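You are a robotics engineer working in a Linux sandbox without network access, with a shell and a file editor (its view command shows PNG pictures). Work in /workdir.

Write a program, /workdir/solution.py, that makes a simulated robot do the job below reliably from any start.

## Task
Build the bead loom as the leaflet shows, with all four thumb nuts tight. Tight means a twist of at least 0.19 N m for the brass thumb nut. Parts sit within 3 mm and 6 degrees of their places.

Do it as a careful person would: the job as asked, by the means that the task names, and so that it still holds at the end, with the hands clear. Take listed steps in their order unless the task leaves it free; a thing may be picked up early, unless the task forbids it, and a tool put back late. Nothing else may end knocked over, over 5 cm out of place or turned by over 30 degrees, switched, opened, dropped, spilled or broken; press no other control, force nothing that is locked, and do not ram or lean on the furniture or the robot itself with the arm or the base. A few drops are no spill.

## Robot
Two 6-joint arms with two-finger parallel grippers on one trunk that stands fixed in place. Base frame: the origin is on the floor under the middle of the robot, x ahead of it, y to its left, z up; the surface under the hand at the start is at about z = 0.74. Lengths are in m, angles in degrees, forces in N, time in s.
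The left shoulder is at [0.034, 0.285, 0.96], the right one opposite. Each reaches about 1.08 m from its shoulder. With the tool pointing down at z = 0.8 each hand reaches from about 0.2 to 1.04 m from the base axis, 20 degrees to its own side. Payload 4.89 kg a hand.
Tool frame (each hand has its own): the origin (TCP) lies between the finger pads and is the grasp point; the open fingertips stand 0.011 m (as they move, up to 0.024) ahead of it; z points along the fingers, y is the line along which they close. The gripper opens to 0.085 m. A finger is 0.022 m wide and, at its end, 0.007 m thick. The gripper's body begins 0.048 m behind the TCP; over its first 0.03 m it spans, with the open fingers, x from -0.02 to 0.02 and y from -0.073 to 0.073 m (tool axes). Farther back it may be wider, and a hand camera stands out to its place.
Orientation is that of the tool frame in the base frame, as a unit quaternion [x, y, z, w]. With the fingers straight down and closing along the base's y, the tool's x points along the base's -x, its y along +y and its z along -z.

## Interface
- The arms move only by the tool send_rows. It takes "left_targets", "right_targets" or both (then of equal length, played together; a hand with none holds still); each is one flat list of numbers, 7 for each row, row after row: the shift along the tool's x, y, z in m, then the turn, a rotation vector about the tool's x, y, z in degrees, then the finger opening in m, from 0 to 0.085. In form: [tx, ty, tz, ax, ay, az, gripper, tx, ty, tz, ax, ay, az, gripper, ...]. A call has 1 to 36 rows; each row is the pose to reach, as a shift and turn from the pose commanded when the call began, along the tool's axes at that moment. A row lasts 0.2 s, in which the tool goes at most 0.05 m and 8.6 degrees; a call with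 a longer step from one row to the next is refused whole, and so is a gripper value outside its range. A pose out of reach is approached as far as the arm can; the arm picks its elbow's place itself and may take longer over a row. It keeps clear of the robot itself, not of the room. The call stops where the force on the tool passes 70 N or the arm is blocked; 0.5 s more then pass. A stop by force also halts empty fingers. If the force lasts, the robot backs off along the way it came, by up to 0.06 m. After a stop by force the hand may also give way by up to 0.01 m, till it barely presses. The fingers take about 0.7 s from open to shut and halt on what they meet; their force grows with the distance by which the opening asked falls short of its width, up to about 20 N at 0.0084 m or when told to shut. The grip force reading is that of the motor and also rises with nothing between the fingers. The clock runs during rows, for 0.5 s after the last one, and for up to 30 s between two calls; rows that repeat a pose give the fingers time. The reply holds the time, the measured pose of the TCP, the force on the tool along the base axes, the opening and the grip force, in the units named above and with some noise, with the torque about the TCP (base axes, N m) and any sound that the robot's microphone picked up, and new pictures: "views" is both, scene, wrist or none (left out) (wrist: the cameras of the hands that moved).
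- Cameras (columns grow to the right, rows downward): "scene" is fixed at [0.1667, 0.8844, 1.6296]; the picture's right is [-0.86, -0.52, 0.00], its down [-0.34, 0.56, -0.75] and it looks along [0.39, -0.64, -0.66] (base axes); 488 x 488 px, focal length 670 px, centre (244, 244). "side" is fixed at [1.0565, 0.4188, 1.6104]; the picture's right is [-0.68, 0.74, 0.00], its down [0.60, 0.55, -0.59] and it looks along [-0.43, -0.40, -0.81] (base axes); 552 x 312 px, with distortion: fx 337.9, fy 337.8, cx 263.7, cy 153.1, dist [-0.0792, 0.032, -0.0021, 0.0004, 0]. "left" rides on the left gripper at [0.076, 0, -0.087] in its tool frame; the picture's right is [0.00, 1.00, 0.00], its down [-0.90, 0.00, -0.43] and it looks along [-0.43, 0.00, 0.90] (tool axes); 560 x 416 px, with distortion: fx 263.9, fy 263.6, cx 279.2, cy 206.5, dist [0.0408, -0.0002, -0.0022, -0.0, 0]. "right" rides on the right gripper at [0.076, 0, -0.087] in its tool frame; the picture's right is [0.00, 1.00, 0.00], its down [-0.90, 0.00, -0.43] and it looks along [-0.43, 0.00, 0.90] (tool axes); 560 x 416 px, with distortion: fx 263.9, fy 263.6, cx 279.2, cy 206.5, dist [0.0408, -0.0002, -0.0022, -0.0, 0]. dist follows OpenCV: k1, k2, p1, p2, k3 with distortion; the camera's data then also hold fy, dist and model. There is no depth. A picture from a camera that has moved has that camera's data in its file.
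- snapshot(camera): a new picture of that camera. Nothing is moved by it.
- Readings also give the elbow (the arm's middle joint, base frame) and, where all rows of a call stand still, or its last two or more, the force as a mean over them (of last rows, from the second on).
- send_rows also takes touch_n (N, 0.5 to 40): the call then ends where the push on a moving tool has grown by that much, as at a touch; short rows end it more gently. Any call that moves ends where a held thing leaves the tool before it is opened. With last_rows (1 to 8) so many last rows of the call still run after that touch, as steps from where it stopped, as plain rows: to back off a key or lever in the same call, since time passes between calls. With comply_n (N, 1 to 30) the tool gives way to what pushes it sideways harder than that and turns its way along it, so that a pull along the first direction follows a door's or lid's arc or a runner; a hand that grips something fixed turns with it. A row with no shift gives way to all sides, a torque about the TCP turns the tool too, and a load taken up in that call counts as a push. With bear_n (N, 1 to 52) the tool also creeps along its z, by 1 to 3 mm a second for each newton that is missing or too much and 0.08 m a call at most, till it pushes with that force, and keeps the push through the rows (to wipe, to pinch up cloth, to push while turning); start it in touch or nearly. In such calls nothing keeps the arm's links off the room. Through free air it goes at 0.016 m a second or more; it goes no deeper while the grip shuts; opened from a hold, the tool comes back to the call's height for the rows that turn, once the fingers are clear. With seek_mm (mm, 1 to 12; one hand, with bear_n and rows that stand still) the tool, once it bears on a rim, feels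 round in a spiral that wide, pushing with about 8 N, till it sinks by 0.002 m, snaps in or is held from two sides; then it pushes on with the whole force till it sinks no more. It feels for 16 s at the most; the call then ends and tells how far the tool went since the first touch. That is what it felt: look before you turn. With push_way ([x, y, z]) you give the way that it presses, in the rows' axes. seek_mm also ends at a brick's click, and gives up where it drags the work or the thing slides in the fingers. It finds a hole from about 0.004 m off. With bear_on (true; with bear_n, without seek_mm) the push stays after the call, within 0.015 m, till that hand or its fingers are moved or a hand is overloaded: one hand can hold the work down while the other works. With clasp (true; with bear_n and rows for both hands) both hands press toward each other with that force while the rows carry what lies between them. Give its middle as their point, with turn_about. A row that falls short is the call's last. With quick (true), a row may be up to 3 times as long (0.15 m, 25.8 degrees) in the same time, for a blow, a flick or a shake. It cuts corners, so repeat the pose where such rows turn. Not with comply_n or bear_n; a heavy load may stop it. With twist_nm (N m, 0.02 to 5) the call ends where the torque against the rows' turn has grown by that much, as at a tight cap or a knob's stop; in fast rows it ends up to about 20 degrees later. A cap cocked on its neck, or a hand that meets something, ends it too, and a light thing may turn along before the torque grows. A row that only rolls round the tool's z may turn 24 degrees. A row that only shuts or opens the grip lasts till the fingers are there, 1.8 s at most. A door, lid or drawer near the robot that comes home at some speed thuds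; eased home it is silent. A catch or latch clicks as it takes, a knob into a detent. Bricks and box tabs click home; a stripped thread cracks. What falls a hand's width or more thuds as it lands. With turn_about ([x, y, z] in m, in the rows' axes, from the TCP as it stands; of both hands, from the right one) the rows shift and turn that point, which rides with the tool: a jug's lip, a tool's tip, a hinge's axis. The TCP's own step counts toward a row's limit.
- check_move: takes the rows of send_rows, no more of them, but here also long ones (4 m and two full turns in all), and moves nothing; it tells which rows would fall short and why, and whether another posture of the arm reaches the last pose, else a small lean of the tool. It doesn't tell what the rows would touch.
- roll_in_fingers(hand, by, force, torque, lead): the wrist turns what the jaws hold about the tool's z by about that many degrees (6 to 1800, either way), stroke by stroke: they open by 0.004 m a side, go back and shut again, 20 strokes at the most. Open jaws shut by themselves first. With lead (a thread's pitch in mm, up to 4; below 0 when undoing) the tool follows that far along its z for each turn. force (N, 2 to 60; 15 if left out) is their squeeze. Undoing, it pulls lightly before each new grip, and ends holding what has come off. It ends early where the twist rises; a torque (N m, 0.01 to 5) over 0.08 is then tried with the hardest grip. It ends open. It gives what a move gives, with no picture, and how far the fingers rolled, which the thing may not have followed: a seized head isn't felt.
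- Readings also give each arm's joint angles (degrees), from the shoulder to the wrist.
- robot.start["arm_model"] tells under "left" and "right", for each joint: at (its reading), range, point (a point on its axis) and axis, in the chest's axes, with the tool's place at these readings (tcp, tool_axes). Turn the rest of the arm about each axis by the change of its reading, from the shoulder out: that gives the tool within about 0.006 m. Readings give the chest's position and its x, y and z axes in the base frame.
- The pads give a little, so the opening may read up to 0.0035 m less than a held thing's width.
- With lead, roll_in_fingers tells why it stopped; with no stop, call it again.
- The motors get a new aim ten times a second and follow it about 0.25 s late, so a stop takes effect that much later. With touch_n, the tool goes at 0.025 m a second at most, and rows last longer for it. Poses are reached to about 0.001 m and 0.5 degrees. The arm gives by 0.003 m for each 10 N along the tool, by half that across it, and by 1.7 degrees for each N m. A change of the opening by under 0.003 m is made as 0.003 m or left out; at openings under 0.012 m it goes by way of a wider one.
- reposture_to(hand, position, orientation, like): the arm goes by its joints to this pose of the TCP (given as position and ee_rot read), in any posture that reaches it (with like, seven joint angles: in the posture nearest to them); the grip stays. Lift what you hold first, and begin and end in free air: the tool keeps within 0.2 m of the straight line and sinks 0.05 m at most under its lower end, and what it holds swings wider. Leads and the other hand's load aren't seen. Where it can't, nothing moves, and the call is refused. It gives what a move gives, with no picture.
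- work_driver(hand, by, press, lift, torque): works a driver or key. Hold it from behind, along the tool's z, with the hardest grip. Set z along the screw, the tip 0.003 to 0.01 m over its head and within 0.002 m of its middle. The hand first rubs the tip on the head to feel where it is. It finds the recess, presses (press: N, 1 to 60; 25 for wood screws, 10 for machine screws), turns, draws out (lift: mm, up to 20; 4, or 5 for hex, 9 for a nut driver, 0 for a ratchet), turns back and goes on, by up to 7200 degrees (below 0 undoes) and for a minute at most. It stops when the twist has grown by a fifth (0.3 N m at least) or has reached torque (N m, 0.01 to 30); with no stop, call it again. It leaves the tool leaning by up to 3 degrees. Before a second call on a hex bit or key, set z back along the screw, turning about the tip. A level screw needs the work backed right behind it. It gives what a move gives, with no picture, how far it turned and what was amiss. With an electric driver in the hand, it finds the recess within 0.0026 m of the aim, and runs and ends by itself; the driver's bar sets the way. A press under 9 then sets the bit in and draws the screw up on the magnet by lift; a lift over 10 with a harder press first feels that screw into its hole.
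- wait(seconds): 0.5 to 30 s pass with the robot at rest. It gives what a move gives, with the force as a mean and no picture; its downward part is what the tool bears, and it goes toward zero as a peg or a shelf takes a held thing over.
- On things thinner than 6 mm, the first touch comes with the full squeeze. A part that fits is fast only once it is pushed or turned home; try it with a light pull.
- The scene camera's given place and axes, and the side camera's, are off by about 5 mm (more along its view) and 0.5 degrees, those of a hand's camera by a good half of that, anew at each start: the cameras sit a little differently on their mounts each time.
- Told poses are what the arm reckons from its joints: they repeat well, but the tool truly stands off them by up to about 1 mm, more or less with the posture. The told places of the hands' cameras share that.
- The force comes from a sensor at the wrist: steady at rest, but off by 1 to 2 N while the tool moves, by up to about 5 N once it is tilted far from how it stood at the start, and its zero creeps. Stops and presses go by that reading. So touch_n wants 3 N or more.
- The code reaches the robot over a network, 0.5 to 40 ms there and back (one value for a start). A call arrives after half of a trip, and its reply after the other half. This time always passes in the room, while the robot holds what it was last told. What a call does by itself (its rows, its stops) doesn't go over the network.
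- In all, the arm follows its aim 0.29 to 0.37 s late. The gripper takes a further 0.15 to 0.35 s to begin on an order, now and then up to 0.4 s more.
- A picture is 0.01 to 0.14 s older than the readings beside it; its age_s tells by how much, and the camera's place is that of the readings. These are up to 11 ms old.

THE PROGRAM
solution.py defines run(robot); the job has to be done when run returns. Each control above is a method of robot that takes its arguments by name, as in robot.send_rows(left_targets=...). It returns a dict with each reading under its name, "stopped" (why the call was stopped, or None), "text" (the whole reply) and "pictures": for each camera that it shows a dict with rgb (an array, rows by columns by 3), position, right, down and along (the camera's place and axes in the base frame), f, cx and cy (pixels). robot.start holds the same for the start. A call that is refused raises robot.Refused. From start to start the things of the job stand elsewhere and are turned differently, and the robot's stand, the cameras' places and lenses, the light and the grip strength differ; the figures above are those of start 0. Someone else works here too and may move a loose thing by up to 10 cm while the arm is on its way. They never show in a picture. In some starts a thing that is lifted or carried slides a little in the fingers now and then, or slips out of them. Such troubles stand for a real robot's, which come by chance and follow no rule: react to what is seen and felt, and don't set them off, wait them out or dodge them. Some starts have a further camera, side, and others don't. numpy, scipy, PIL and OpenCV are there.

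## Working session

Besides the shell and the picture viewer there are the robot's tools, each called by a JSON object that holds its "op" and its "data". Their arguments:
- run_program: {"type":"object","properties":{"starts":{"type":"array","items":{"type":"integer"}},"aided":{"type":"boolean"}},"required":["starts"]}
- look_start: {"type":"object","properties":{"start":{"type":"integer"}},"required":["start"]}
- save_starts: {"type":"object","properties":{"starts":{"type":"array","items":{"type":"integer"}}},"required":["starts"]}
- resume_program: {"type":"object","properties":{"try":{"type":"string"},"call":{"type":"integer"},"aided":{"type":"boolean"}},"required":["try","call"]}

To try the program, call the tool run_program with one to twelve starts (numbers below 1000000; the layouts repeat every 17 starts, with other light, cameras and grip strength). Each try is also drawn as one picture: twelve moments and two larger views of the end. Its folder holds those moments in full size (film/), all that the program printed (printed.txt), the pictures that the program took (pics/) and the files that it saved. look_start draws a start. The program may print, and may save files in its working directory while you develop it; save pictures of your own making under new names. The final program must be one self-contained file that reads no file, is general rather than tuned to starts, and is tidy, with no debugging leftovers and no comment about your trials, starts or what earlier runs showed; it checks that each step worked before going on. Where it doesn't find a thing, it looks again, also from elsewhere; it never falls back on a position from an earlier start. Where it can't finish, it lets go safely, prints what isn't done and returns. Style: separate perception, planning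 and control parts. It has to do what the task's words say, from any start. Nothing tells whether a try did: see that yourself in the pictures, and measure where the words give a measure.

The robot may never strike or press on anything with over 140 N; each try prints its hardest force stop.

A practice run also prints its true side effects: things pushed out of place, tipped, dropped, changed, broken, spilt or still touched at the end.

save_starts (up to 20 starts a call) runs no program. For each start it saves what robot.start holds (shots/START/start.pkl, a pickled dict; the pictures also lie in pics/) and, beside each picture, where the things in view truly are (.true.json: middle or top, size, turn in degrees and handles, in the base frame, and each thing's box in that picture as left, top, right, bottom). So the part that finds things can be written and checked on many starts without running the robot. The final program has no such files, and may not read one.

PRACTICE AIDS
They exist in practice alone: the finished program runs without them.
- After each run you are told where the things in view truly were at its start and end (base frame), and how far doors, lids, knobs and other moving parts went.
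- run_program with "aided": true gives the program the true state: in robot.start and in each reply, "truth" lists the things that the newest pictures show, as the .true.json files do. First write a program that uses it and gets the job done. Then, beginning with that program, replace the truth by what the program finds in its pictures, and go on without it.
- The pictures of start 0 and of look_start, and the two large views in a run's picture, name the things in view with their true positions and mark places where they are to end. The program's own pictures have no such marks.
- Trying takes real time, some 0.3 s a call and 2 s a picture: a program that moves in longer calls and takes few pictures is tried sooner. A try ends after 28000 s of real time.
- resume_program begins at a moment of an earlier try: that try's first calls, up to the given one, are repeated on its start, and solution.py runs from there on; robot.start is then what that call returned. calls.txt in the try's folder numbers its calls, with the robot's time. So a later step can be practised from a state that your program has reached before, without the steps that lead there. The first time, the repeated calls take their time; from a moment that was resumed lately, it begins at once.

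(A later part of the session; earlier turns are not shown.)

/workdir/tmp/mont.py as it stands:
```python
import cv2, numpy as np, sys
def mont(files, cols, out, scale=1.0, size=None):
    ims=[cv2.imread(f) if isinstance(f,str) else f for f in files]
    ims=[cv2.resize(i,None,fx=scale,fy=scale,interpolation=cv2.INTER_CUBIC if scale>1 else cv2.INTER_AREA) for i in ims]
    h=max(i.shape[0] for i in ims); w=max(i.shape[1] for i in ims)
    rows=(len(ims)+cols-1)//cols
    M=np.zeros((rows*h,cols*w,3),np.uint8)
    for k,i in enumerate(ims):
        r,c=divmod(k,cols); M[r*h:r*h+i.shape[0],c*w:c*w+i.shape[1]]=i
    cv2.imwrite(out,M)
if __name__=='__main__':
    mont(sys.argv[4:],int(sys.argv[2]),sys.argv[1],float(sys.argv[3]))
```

View /workdir/tmp/a.png

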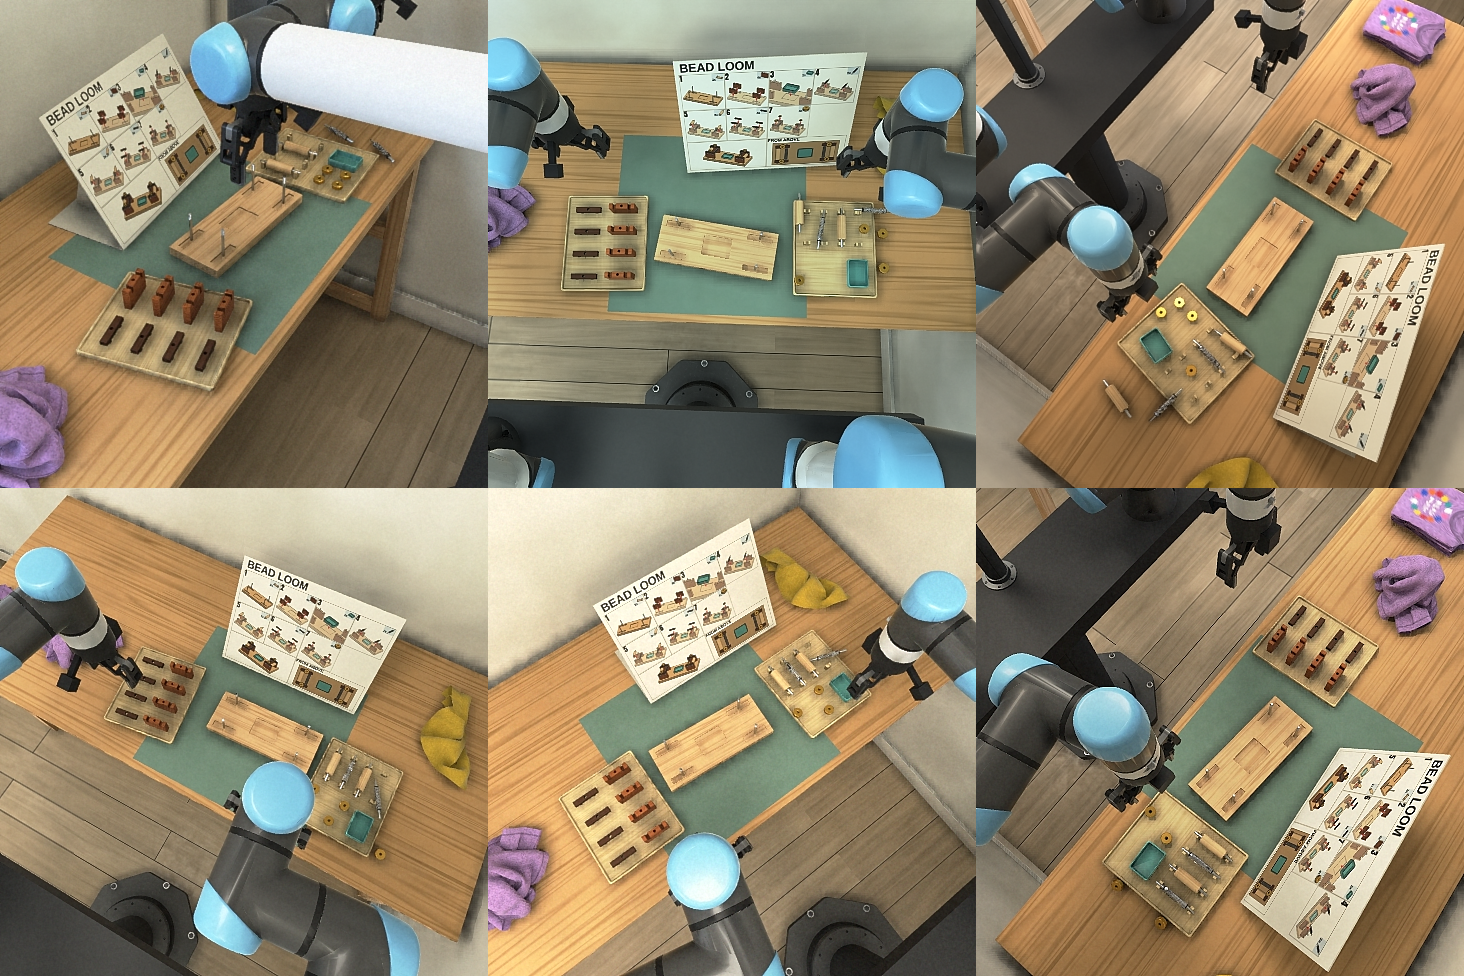

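```bash
cd /workdir; python3 - <<'E'
import sys; sys.path.insert(0,'tmp')
from mont import mont
import cv2
mont([cv2.imread(f'shots/{s}/pics/000_right.png')[0:300,60:460] for s in range(9)],3,'tmp/a.png',1.5)
mont([cv2.imread(f'shots/{s}/pics/000_right.png')[0:300,60:460] for s in range(9,17)],3,'tmp/b.png',1.5)
E
```

```text
(no output)
```

View /workdir/tmp/a.png

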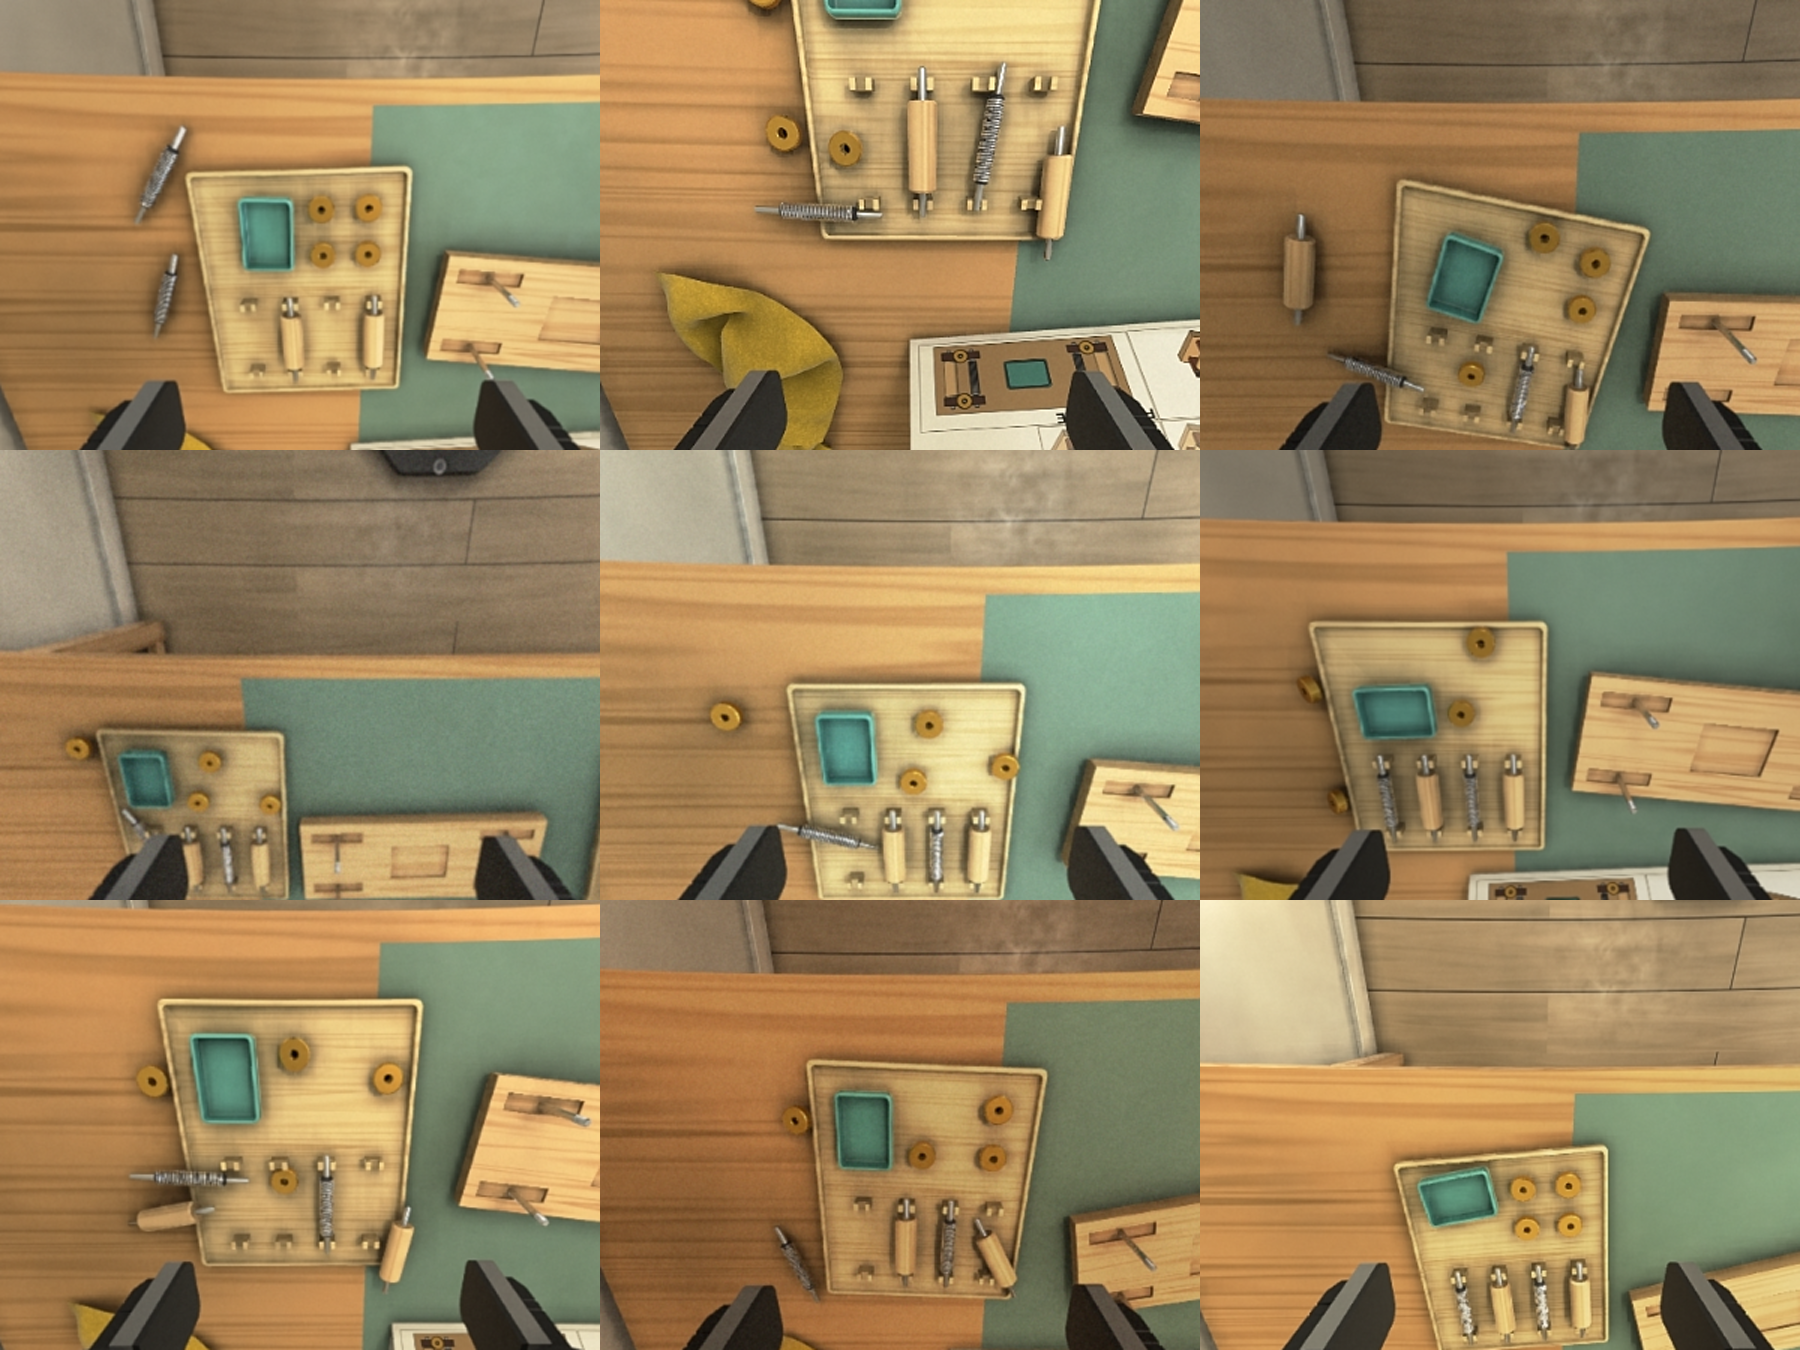

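View /workdir/tmp/b.png

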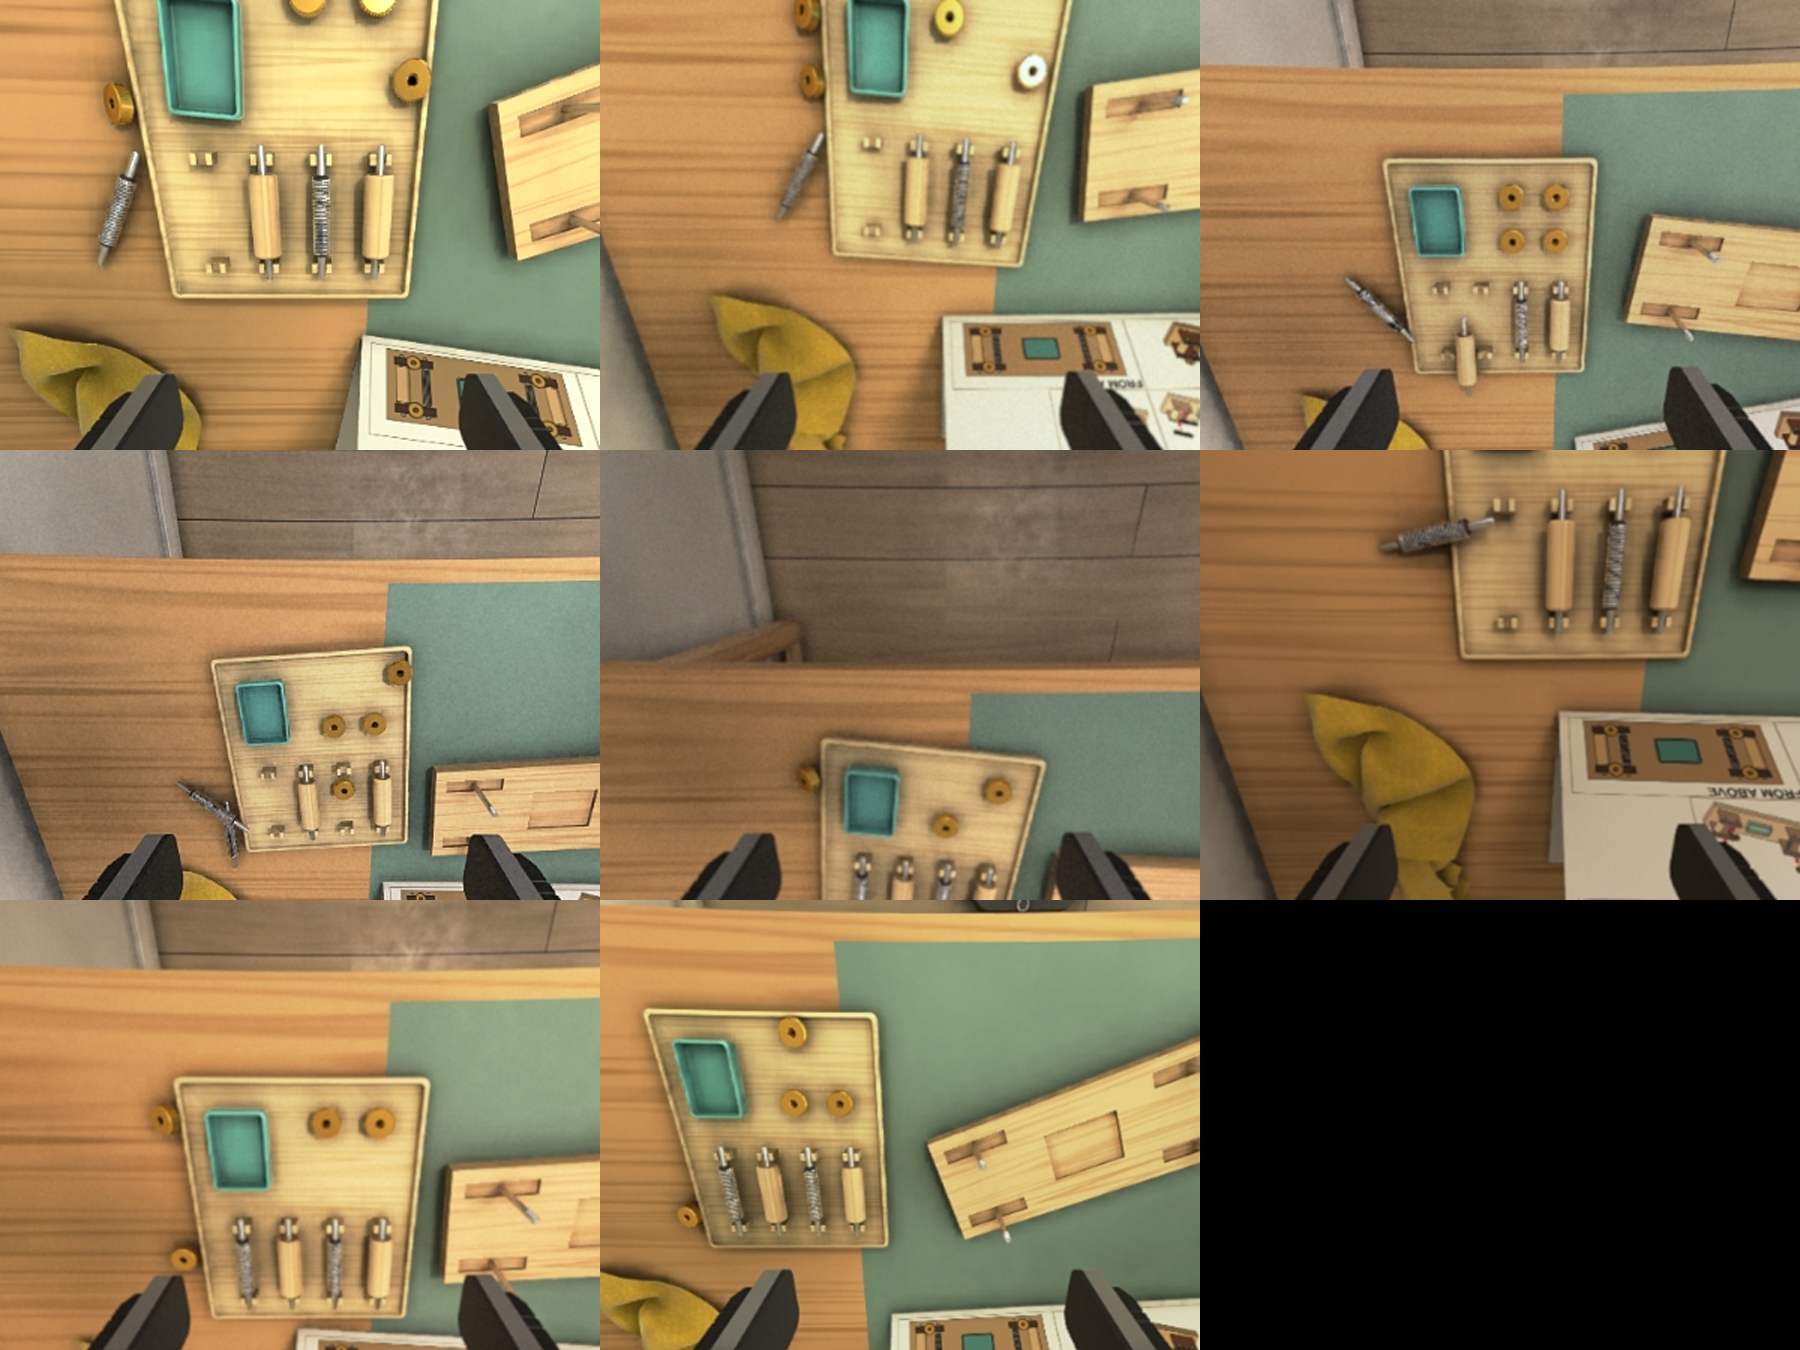

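```bash
cd /workdir; mkdir -p dev; cat > dev/lib.py <<'E'
import math, pickle, json, time
import numpy as np
import cv2
from scipy.spatial.transform import Rotation as Rot

def down(yaw=0.0, pitch=0.0):
    return Rot.from_euler('z', yaw, degrees=True).as_matrix() @ Rot.from_euler('y', -pitch, degrees=True).as_matrix() @ np.diag([-1.0, 1.0, -1.0])

class Arm:
    def __init__(s, robot, hand):
        s.robot, s.hand = robot, hand
        r = robot.start
        s.p = np.array(r[hand + '_position'], float)
        s.R = Rot.from_quat(r[hand + '_ee_rot']).as_matrix()
        s.g = min(0.085, r[hand + '_grip_width'])
        s.last = r
    def rows(s, p, R, g, step=0.045, turn=8.0, hold=0):
        d = s.R.T @ (np.array(p) - s.p)
        rv = Rot.from_matrix(s.R.T @ R).as_rotvec(degrees=True)
        n = max(1, math.ceil(np.linalg.norm(d) / step), math.ceil(np.linalg.norm(rv) / turn))
        out = []
        for k in list(range(1, n + 1)) + [n] * hold:
            out += [float(x) for x in d * k / n] + [float(x) for x in rv * k / n] + [float(g)]
        return out
    def go(s, p=None, R=None, g=None, step=0.045, turn=8.0, hold=0, **kw):
        p = s.p if p is None else np.array(p, float)
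        R = s.R if R is None else R
        g = s.g if g is None else g
        r = s.robot.send_rows(**{s.hand + '_targets': s.rows(p, R, g, step, turn, hold)}, **kw)
        s.p, s.R, s.g, s.last = p, R, g, r
        if r['stopped']:
            print('stopped', r['stopped'])
            s.p = np.array(r[s.hand + '_position'], float)
        return r
    def look(s, target, dist, yaw=0.0, pitch=0.0):
        R = down(yaw, pitch)
        cam = np.array(target) - R @ np.array([-0.43, 0, 0.903]) * dist
        return s.go(cam - R @ np.array([0.076, 0, -0.087]), R, hold=1, views='wrist')
E
cat > dev/e1.py <<'E'
def run(robot):
    import os
    print(os.getcwd(), os.listdir('.'))
    L = Arm(robot, 'left'); R = Arm(robot, 'right')
    t = robot.start['truth']
    print(json.dumps(t)[:6000])
    out = []
    def keep(r): out.append(r); print(r['text'])
    keep(L.look([0.97, 0.05, 0.89], 0.2, 0, 25))
    keep(L.look([0.97, -0.10, 0.89], 0.2, 0, 25))
    keep(L.look([0.94, -0.10, 0.82], 0.2, 0, 25))
    keep(L.look([0.94, 0.05, 0.82], 0.2, 0, 25))
    keep(L.look([0.734, 0.06, 0.76], 0.22, 0, 0))
    keep(L.look([0.734, -0.026, 0.76], 0.22, 0, 0))
    keep(L.look([0.62, 0.25, 0.77], 0.18, 13, 0))
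    keep(L.look([0.62, 0.25, 0.77], 0.18, 13, -25))
    keep(L.look([0.62, 0.21, 0.77], 0.18, 13, 30))
    keep(R.look([0.64, -0.29, 0.76], 0.17, 0, 0))
    keep(R.look([0.76, -0.29, 0.76], 0.17, 0, 0))
    keep(R.look([0.6, -0.45, 0.76], 0.17, 0, 0))
    pickle.dump(out, open('out.pkl', 'wb'))
E
cat dev/lib.py dev/e1.py > solution.py
```

```text
(no output)
```

{"op": "run_program", "data": {"starts": [0], "aided": true}}

```text
start 0: the program ran to its end; ended at 22 s after 12 calls; force stops 0; side effects: none; picture: runs/002_start0/film.png
truly, at the start (base frame, m): loom base middle [0.734, -0.026, 0.783], turned -95.0 degrees; loom cheek middle [0.616, 0.213, 0.769], turned -77.0 degrees; axle keeper middle [0.595, 0.305, 0.753], turned -77.0 degrees; loom cheek middle [0.672, 0.226, 0.769], turned -77.0 degrees; axle keeper middle [0.651, 0.318, 0.753], turned -77.0 degrees; loom cheek middle [0.729, 0.239, 0.769], turned -77.0 degrees; axle keeper middle [0.708, 0.331, 0.753], turned -77.0 degrees; loom cheek middle [0.785, 0.252, 0.769], turned -77.0 degrees; axle keeper middle [0.764, 0.344, 0.753], turned -77.0 degrees; warp roller middle [0.756, -0.24, 0.762], turned -88.0 degrees; spring bar middle [0.591, -0.448, 0.747], turned -125.0 degrees; warp roller middle [0.758, -0.328, 0.762], turned -88.0 degrees; spring bar middle [0.713, -0.464, 0.747], turned 68.0 degrees; bead dish middle [0.642, -0.349, 0.755], turned 180.0 degrees; brass thumb nut middle [0.616, -0.251, 0.753], turned 92.0 degrees; brass thumb nut middle [0.617, -0.296, 0.753], turned 92.0 degrees
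truly, at the end (base frame, m): loom base middle [0.734, -0.026, 0.783], turned -95.0 degrees; loom cheek middle [0.616, 0.213, 0.769], turned -77.0 degrees; axle keeper middle [0.595, 0.305, 0.753], turned -77.0 degrees; loom cheek middle [0.672, 0.226, 0.769], turned -77.0 degrees; axle keeper middle [0.651, 0.318, 0.753], turned -77.0 degrees; loom cheek middle [0.729, 0.239, 0.769], turned -77.0 degrees; axle keeper middle [0.708, 0.331, 0.753], turned -77.0 degrees; loom cheek middle [0.785, 0.252, 0.769], turned -77.0 degrees; axle keeper middle [0.764, 0.344, 0.753], turned -77.0 degrees; warp roller middle [0.756, -0.24, 0.762], turned -88.0 degrees; spring bar middle [0.591, -0.448, 0.747], turned -125.0 degrees; warp roller middle [0.758, -0.328, 0.762], turned -88.0 degrees; spring bar middle [0.713, -0.464, 0.747], turned 68.0 degrees; bead dish middle [0.642, -0.349, 0.755], turned 180.0 degrees; brass thumb nut middle [0.616, -0.251, 0.753], turned 92.0 degrees; brass thumb nut middle [0.617, -0.296, 0.753], turned 92.0 degrees
chest position: [-0.0001, -0.0001, 0.9601]
chest axes: [[1.0, 0.0, 0.0], [0.0, 1.0, 0.0], [0.0, 0.0, 1.0]]
time_s: 18.5
left_position: [0.5815, 0.2402, 0.832]
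left_ee_rot: [-0.109, 0.96, 0.028, 0.258]
left_wrist_force: [0.1, -1.3, -0.4]
left_ft_torque: [0.22, 0.03, 0.08]
left_grip_width: 0.0851
left_grasp_force: 0.1
left_joint angles: [9.9, 24.3, 0.0, 130.1, 182.5, 101.0, 20.0]
left_elbow: [0.2311, 0.383, 1.347]
right_position: [0.6429, -0.2901, 0.8269]
right_ee_rot: [0.001, 1.0, -0.001, 0.001]
right_wrist_force: [0.0, 0.1, 0.3]
right_ft_torque: [-0.01, -0.01, 0.01]
right_grip_width: 0.0851
right_grasp_force: 0.1
right_joint angles: [-0.4, 27.4, 0.0, 105.8, 133.3, 90.1, -0.3]
right_elbow: [0.2561, -0.4142, 1.3371]
right joints allow a turn about the tool's z of: [170.0, -170.0]
chest position: [-0.0001, -0.0001, 0.9601]
chest axes: [[1.0, 0.0, 0.0001], [0.0, 1.0, 0.0], [-0.0001, 0.0, 1.0]]
time_s: 19.9
left_position: [0.5815, 0.2402, 0.832]
left_ee_rot: [-0.109, 0.96, 0.028, 0.258]
left_wrist_force: [-0.2, -0.6, -0.2]
left_ft_torque: [0.12, 0.01, 0.01]
left_grip_width: 0.0851
left_grasp_force: 0.1
left_joint angles: [9.9, 24.3, 0.0, 130.1, 182.5, 101.0, 20.0]
left_elbow: [0.2311, 0.383, 1.347]
right_position: [0.7628, -0.2901, 0.8269]
right_ee_rot: [0.0, 1.0, -0.001, 0.001]
right_wrist_force: [-0.3, 0.4, -0.4]
right_ft_torque: [-0.07, -0.04, 0.01]
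right_grip_width: 0.0851
right_grasp_force: 0.2
right_joint angles: [-0.3, 40.2, 0.0, 83.2, 123.5, 90.1, -0.3]
right_elbow: [0.335, -0.4139, 1.2851]
right joints allow a turn about the tool's z of: [170.0, -170.0]
chest position: [-0.0001, -0.0001, 0.9601]
chest axes: [[1.0, 0.0001, 0.0], [-0.0001, 1.0, 0.0], [0.0, 0.0, 1.0]]
time_s: 22.0
left_position: [0.5815, 0.2399, 0.832]
left_ee_rot: [-0.109, 0.96, 0.028, 0.258]
left_wrist_force: [0.0, -0.6, -0.4]
left_ft_torque: [0.14, 0.03, 0.03]
left_grip_width: 0.0851
left_grasp_force: 0.1
left_joint angles: [9.9, 24.2, 0.0, 130.1, 182.5, 101.1, 20.0]
left_elbow: [0.2309, 0.383, 1.3479]
right_position: [0.6025, -0.4502, 0.8261]
right_ee_rot: [0.001, 1.0, -0.001, 0.001]
right_wrist_force: [0.4, 0.6, -0.1]
right_ft_torque: [-0.08, 0.06, 0.0]
right_grip_width: 0.0851
right_grasp_force: 0.0
right_joint angles: [-17.4, 21.9, 0.0, 115.1, 137.1, 90.0, -17.4]
right_elbow: [0.2131, -0.4609, 1.3541]
right joints allow a turn about the tool's z of: [190.0, -150.0]
chest position: [-0.0001, -0.0, 0.9601]
chest axes: [[1.0, -0.0001, 0.0], [0.0001, 1.0, -0.0001], [0.0, 0.0001, 1.0]]
```

```bash
cd /workdir; ls runs/002_start0 runs/002_start0/*/; head -c 1500 runs/002_start0/printed.txt; cat runs/002_start0/calls.txt | cut -c1-200; python3 - <<'E'
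import sys,glob; sys.path.insert(0,'tmp')
from mont import mont
import cv2
f=sorted(glob.glob('runs/002_start0/pics/*left.png'))
print(f)
f=[x for x in f if '000_' not in x]
mont([cv2.imread(x)[::-1,::-1] for x in f[:4]],2,'tmp/a.png',1.7)
E
```

```text
runs/002_start0:
calls.txt
film
film.png
out.pkl
pics
printed.txt
solution.py

runs/002_start0/film/:
00_0s.png
01_0s.png
02_6s.png
03_6s.png
04_6s.png
05_12s.png
06_12s.png
07_18s.png
08_18s.png
09_18s.png
10_22s.png
11_22s.png

runs/002_start0/pics/:
000_left.json
000_left.png
000_right.json
000_right.png
000_scene.json
000_scene.png
000_side.json
000_side.png
001_left.json
001_left.png
002_left.json
002_left.png
003_left.json
003_left.png
005_left.json
005_left.png
006_left.json
006_left.png
007_left.json
007_left.png
008_left.json
008_left.png
010_left.json
010_left.png
011_left.json
011_left.png
012_right.json
012_right.png
014_right.json
014_right.png
015_right.json
015_right.png
/workdir/runs/002_start0 ['.link', 'solution.py', 'printed.txt', 'pics']
[{"name": "loom base", "centre": [0.734, -0.026, 0.783], "size": [0.3, 0.12, 0.086], "yaw": -95.0, "tilt": 0, "foot_top_z": [0.74, 0.826]}, {"name": "loom cheek", "centre": [0.616, 0.213, 0.769], "size": [0.064, 0.014, 0.046], "yaw": -77.0, "tilt": 0, "foot_top_z": [0.746, 0.792]}, {"name": "axle keeper", "centre": [0.595, 0.305, 0.753], "size": [0.064, 0.014, 0.015], "yaw": -77.0, "tilt": 0, "foot_top_z": [0.746, 0.761]}, {"name": "loom cheek", "centre": [0.672, 0.226, 0.769], "size": [0.064, 0.014, 0.046], "yaw": -77.0, "tilt": 0, "foot_top_z": [0.746, 0.792]}, {"name": "axle keeper", "centre": [0.651, 0.318, 0.753], "size": [0.064, 0.014, 0.015], "yaw": -77.0, "tilt": 0, "foot_top_z": [0.746, 0.761]}, {"name": "loom cheek", "centre": [0.729, 0.239, 0.769], "size":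 [0.064, 0.014, 0.046], "yaw": -77.0, "tilt": 0, "foot_top_z": [0.746, 0.792]}, {"name": "axle keeper", "centre": [0.708, 0.331, 0.753], "size": [0.064, 0.014, 0.015], "yaw": -77.0, "tilt": 0, "foot_top_z": [0.746, 0.761]}, {"name": "loom cheek", "centre": [0.785, 0.252, 0.769], "size": [0.064, 0.014, 0.046], "yaw": -77.0, "tilt": 0, "foot_top_z": [0.746, 0.792]}, {"name": "axle keeper", "centre": [0.764, 0.344, 0.753], "size": [0.064, 0.014, 0.015], "yaw": -77.0, "tilt": 0, "foot_top_z": [0.746, 0.761]}, {"name": "warp roller", "centre": [0.756, -0.24, 0.762], "size": [0.022, 0.104, 0.022], "yaw": -88.0, "tilt": 0, "foot_top_z": [0.751, 0.771 2.8 s send_rows
2 4.3 s send_rows
3 5.7 s send_rows
4 7.3 s send_rows
5 9.0 s send_rows
6 10.2 s send_rows
7 12.5 s send_rows
8 14.2 s send_rows
9 16.4 s send_rows
10 18.5 s send_rows
11 19.9 s send_rows
12 22.0 s send_rows
['runs/002_start0/pics/000_left.png', 'runs/002_start0/pics/001_left.png', 'runs/002_start0/pics/002_left.png', 'runs/002_start0/pics/003_left.png', 'runs/002_start0/pics/005_left.png', 'runs/002_start0/pics/006_left.png', 'runs/002_start0/pics/007_left.png', 'runs/002_start0/pics/008_left.png', 'runs/002_start0/pics/010_left.png', 'runs/002_start0/pics/011_left.png']
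```

View /workdir/tmp/a.png

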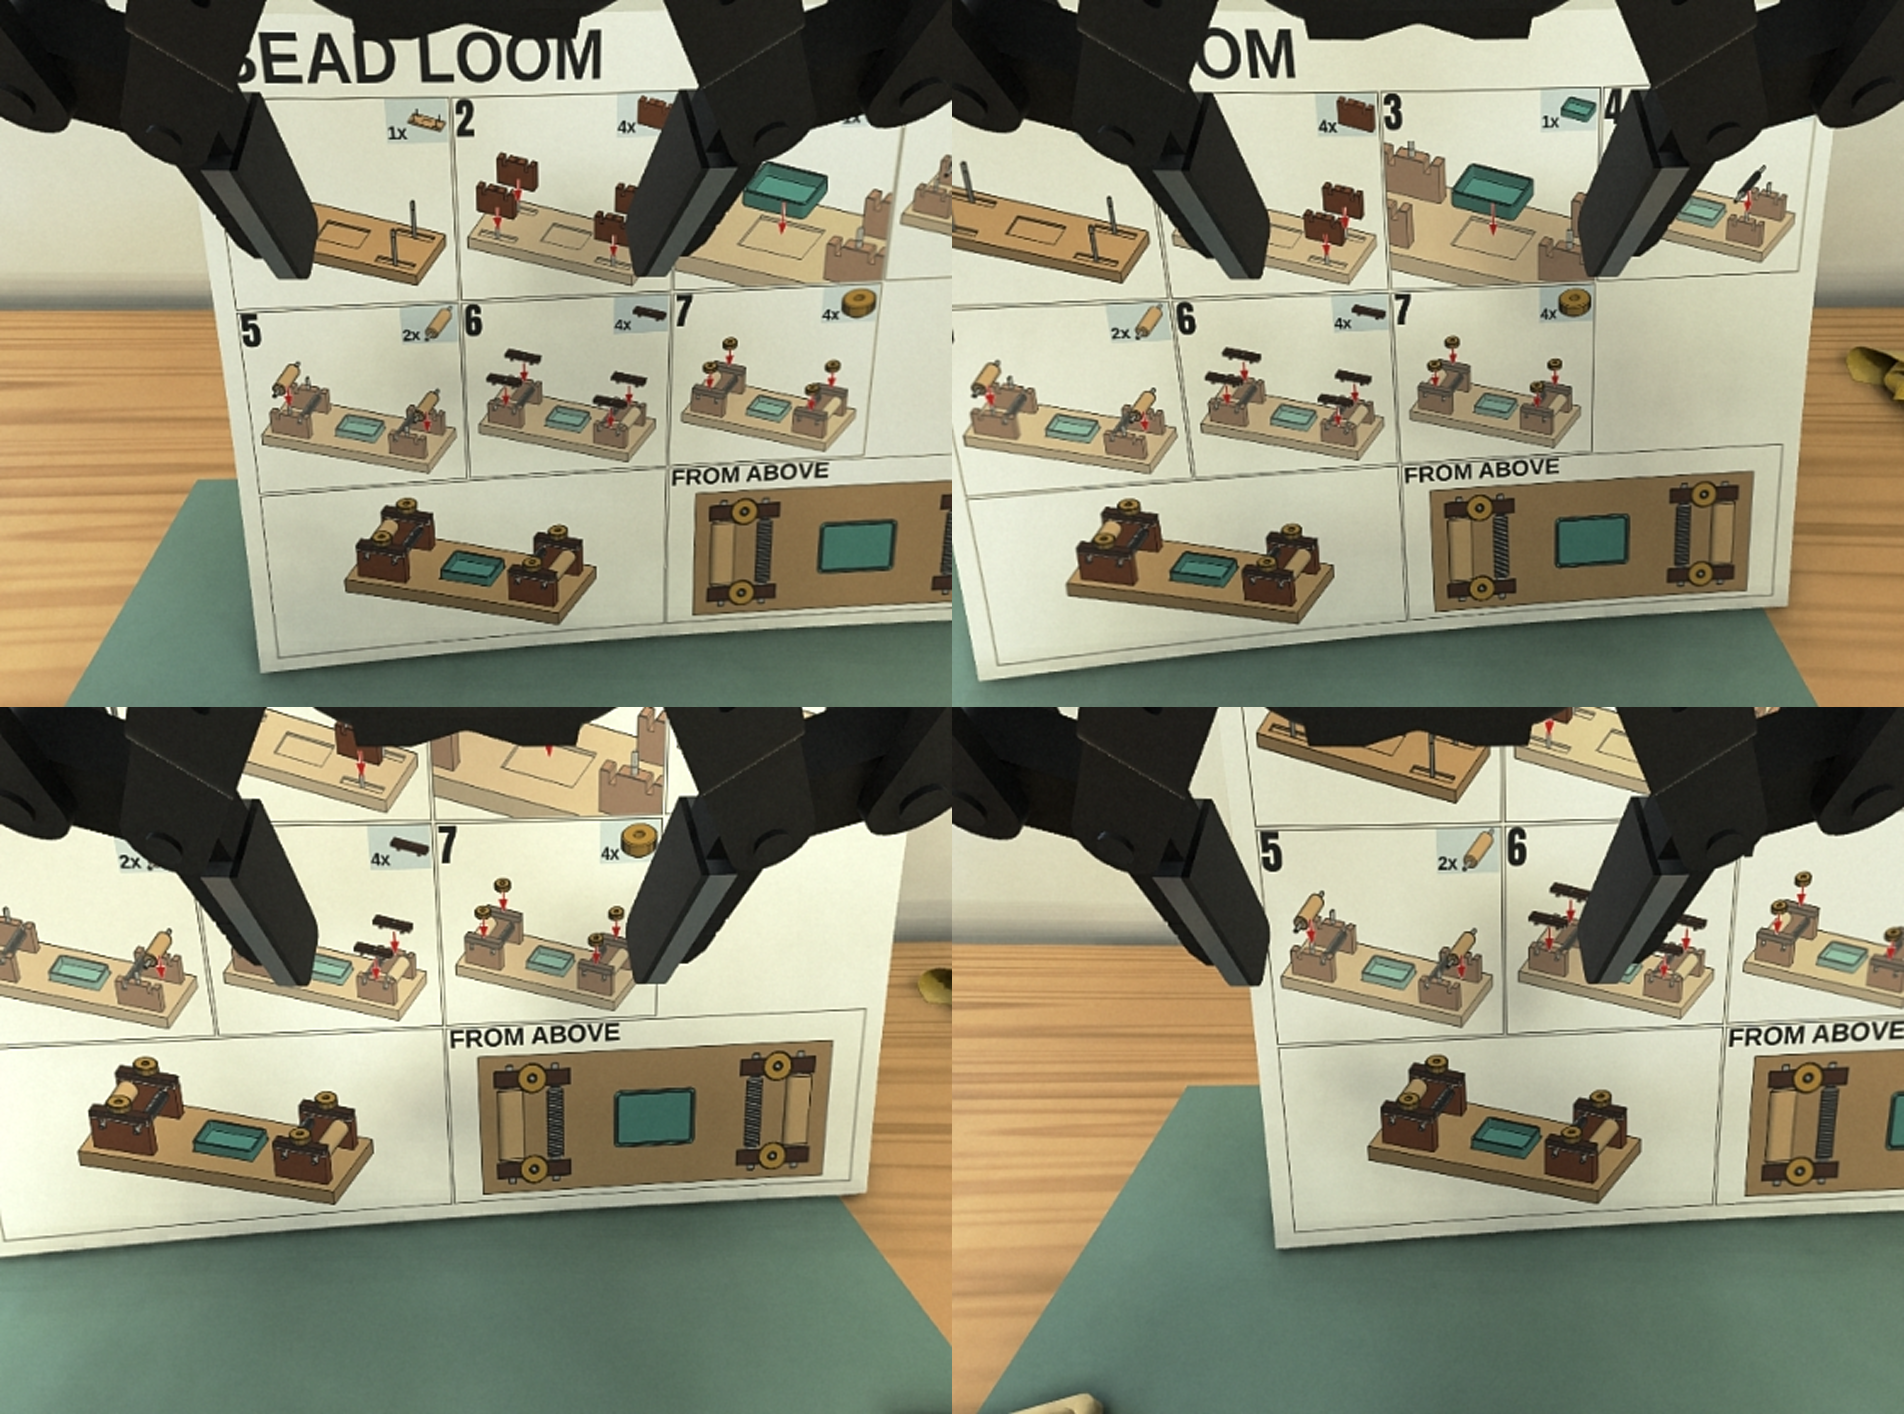

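```bash
cd /workdir; python3 - <<'E'
import sys,glob; sys.path.insert(0,'tmp')
from mont import mont
import cv2
P='runs/002_start0/pics/'
mont([cv2.imread(P+x)[0:330,40:520][::-1,::-1] for x in ['006_left.png','007_left.png','008_left.png','010_left.png']],2,'tmp/a.png',2)
mont([cv2.imread(P+x)[0:330,40:520][::-1,::-1] for x in ['011_left.png','012_right.png','014_right.png','015_right.png']],2,'tmp/b.png',2)
E
```

```text
(no output)
```

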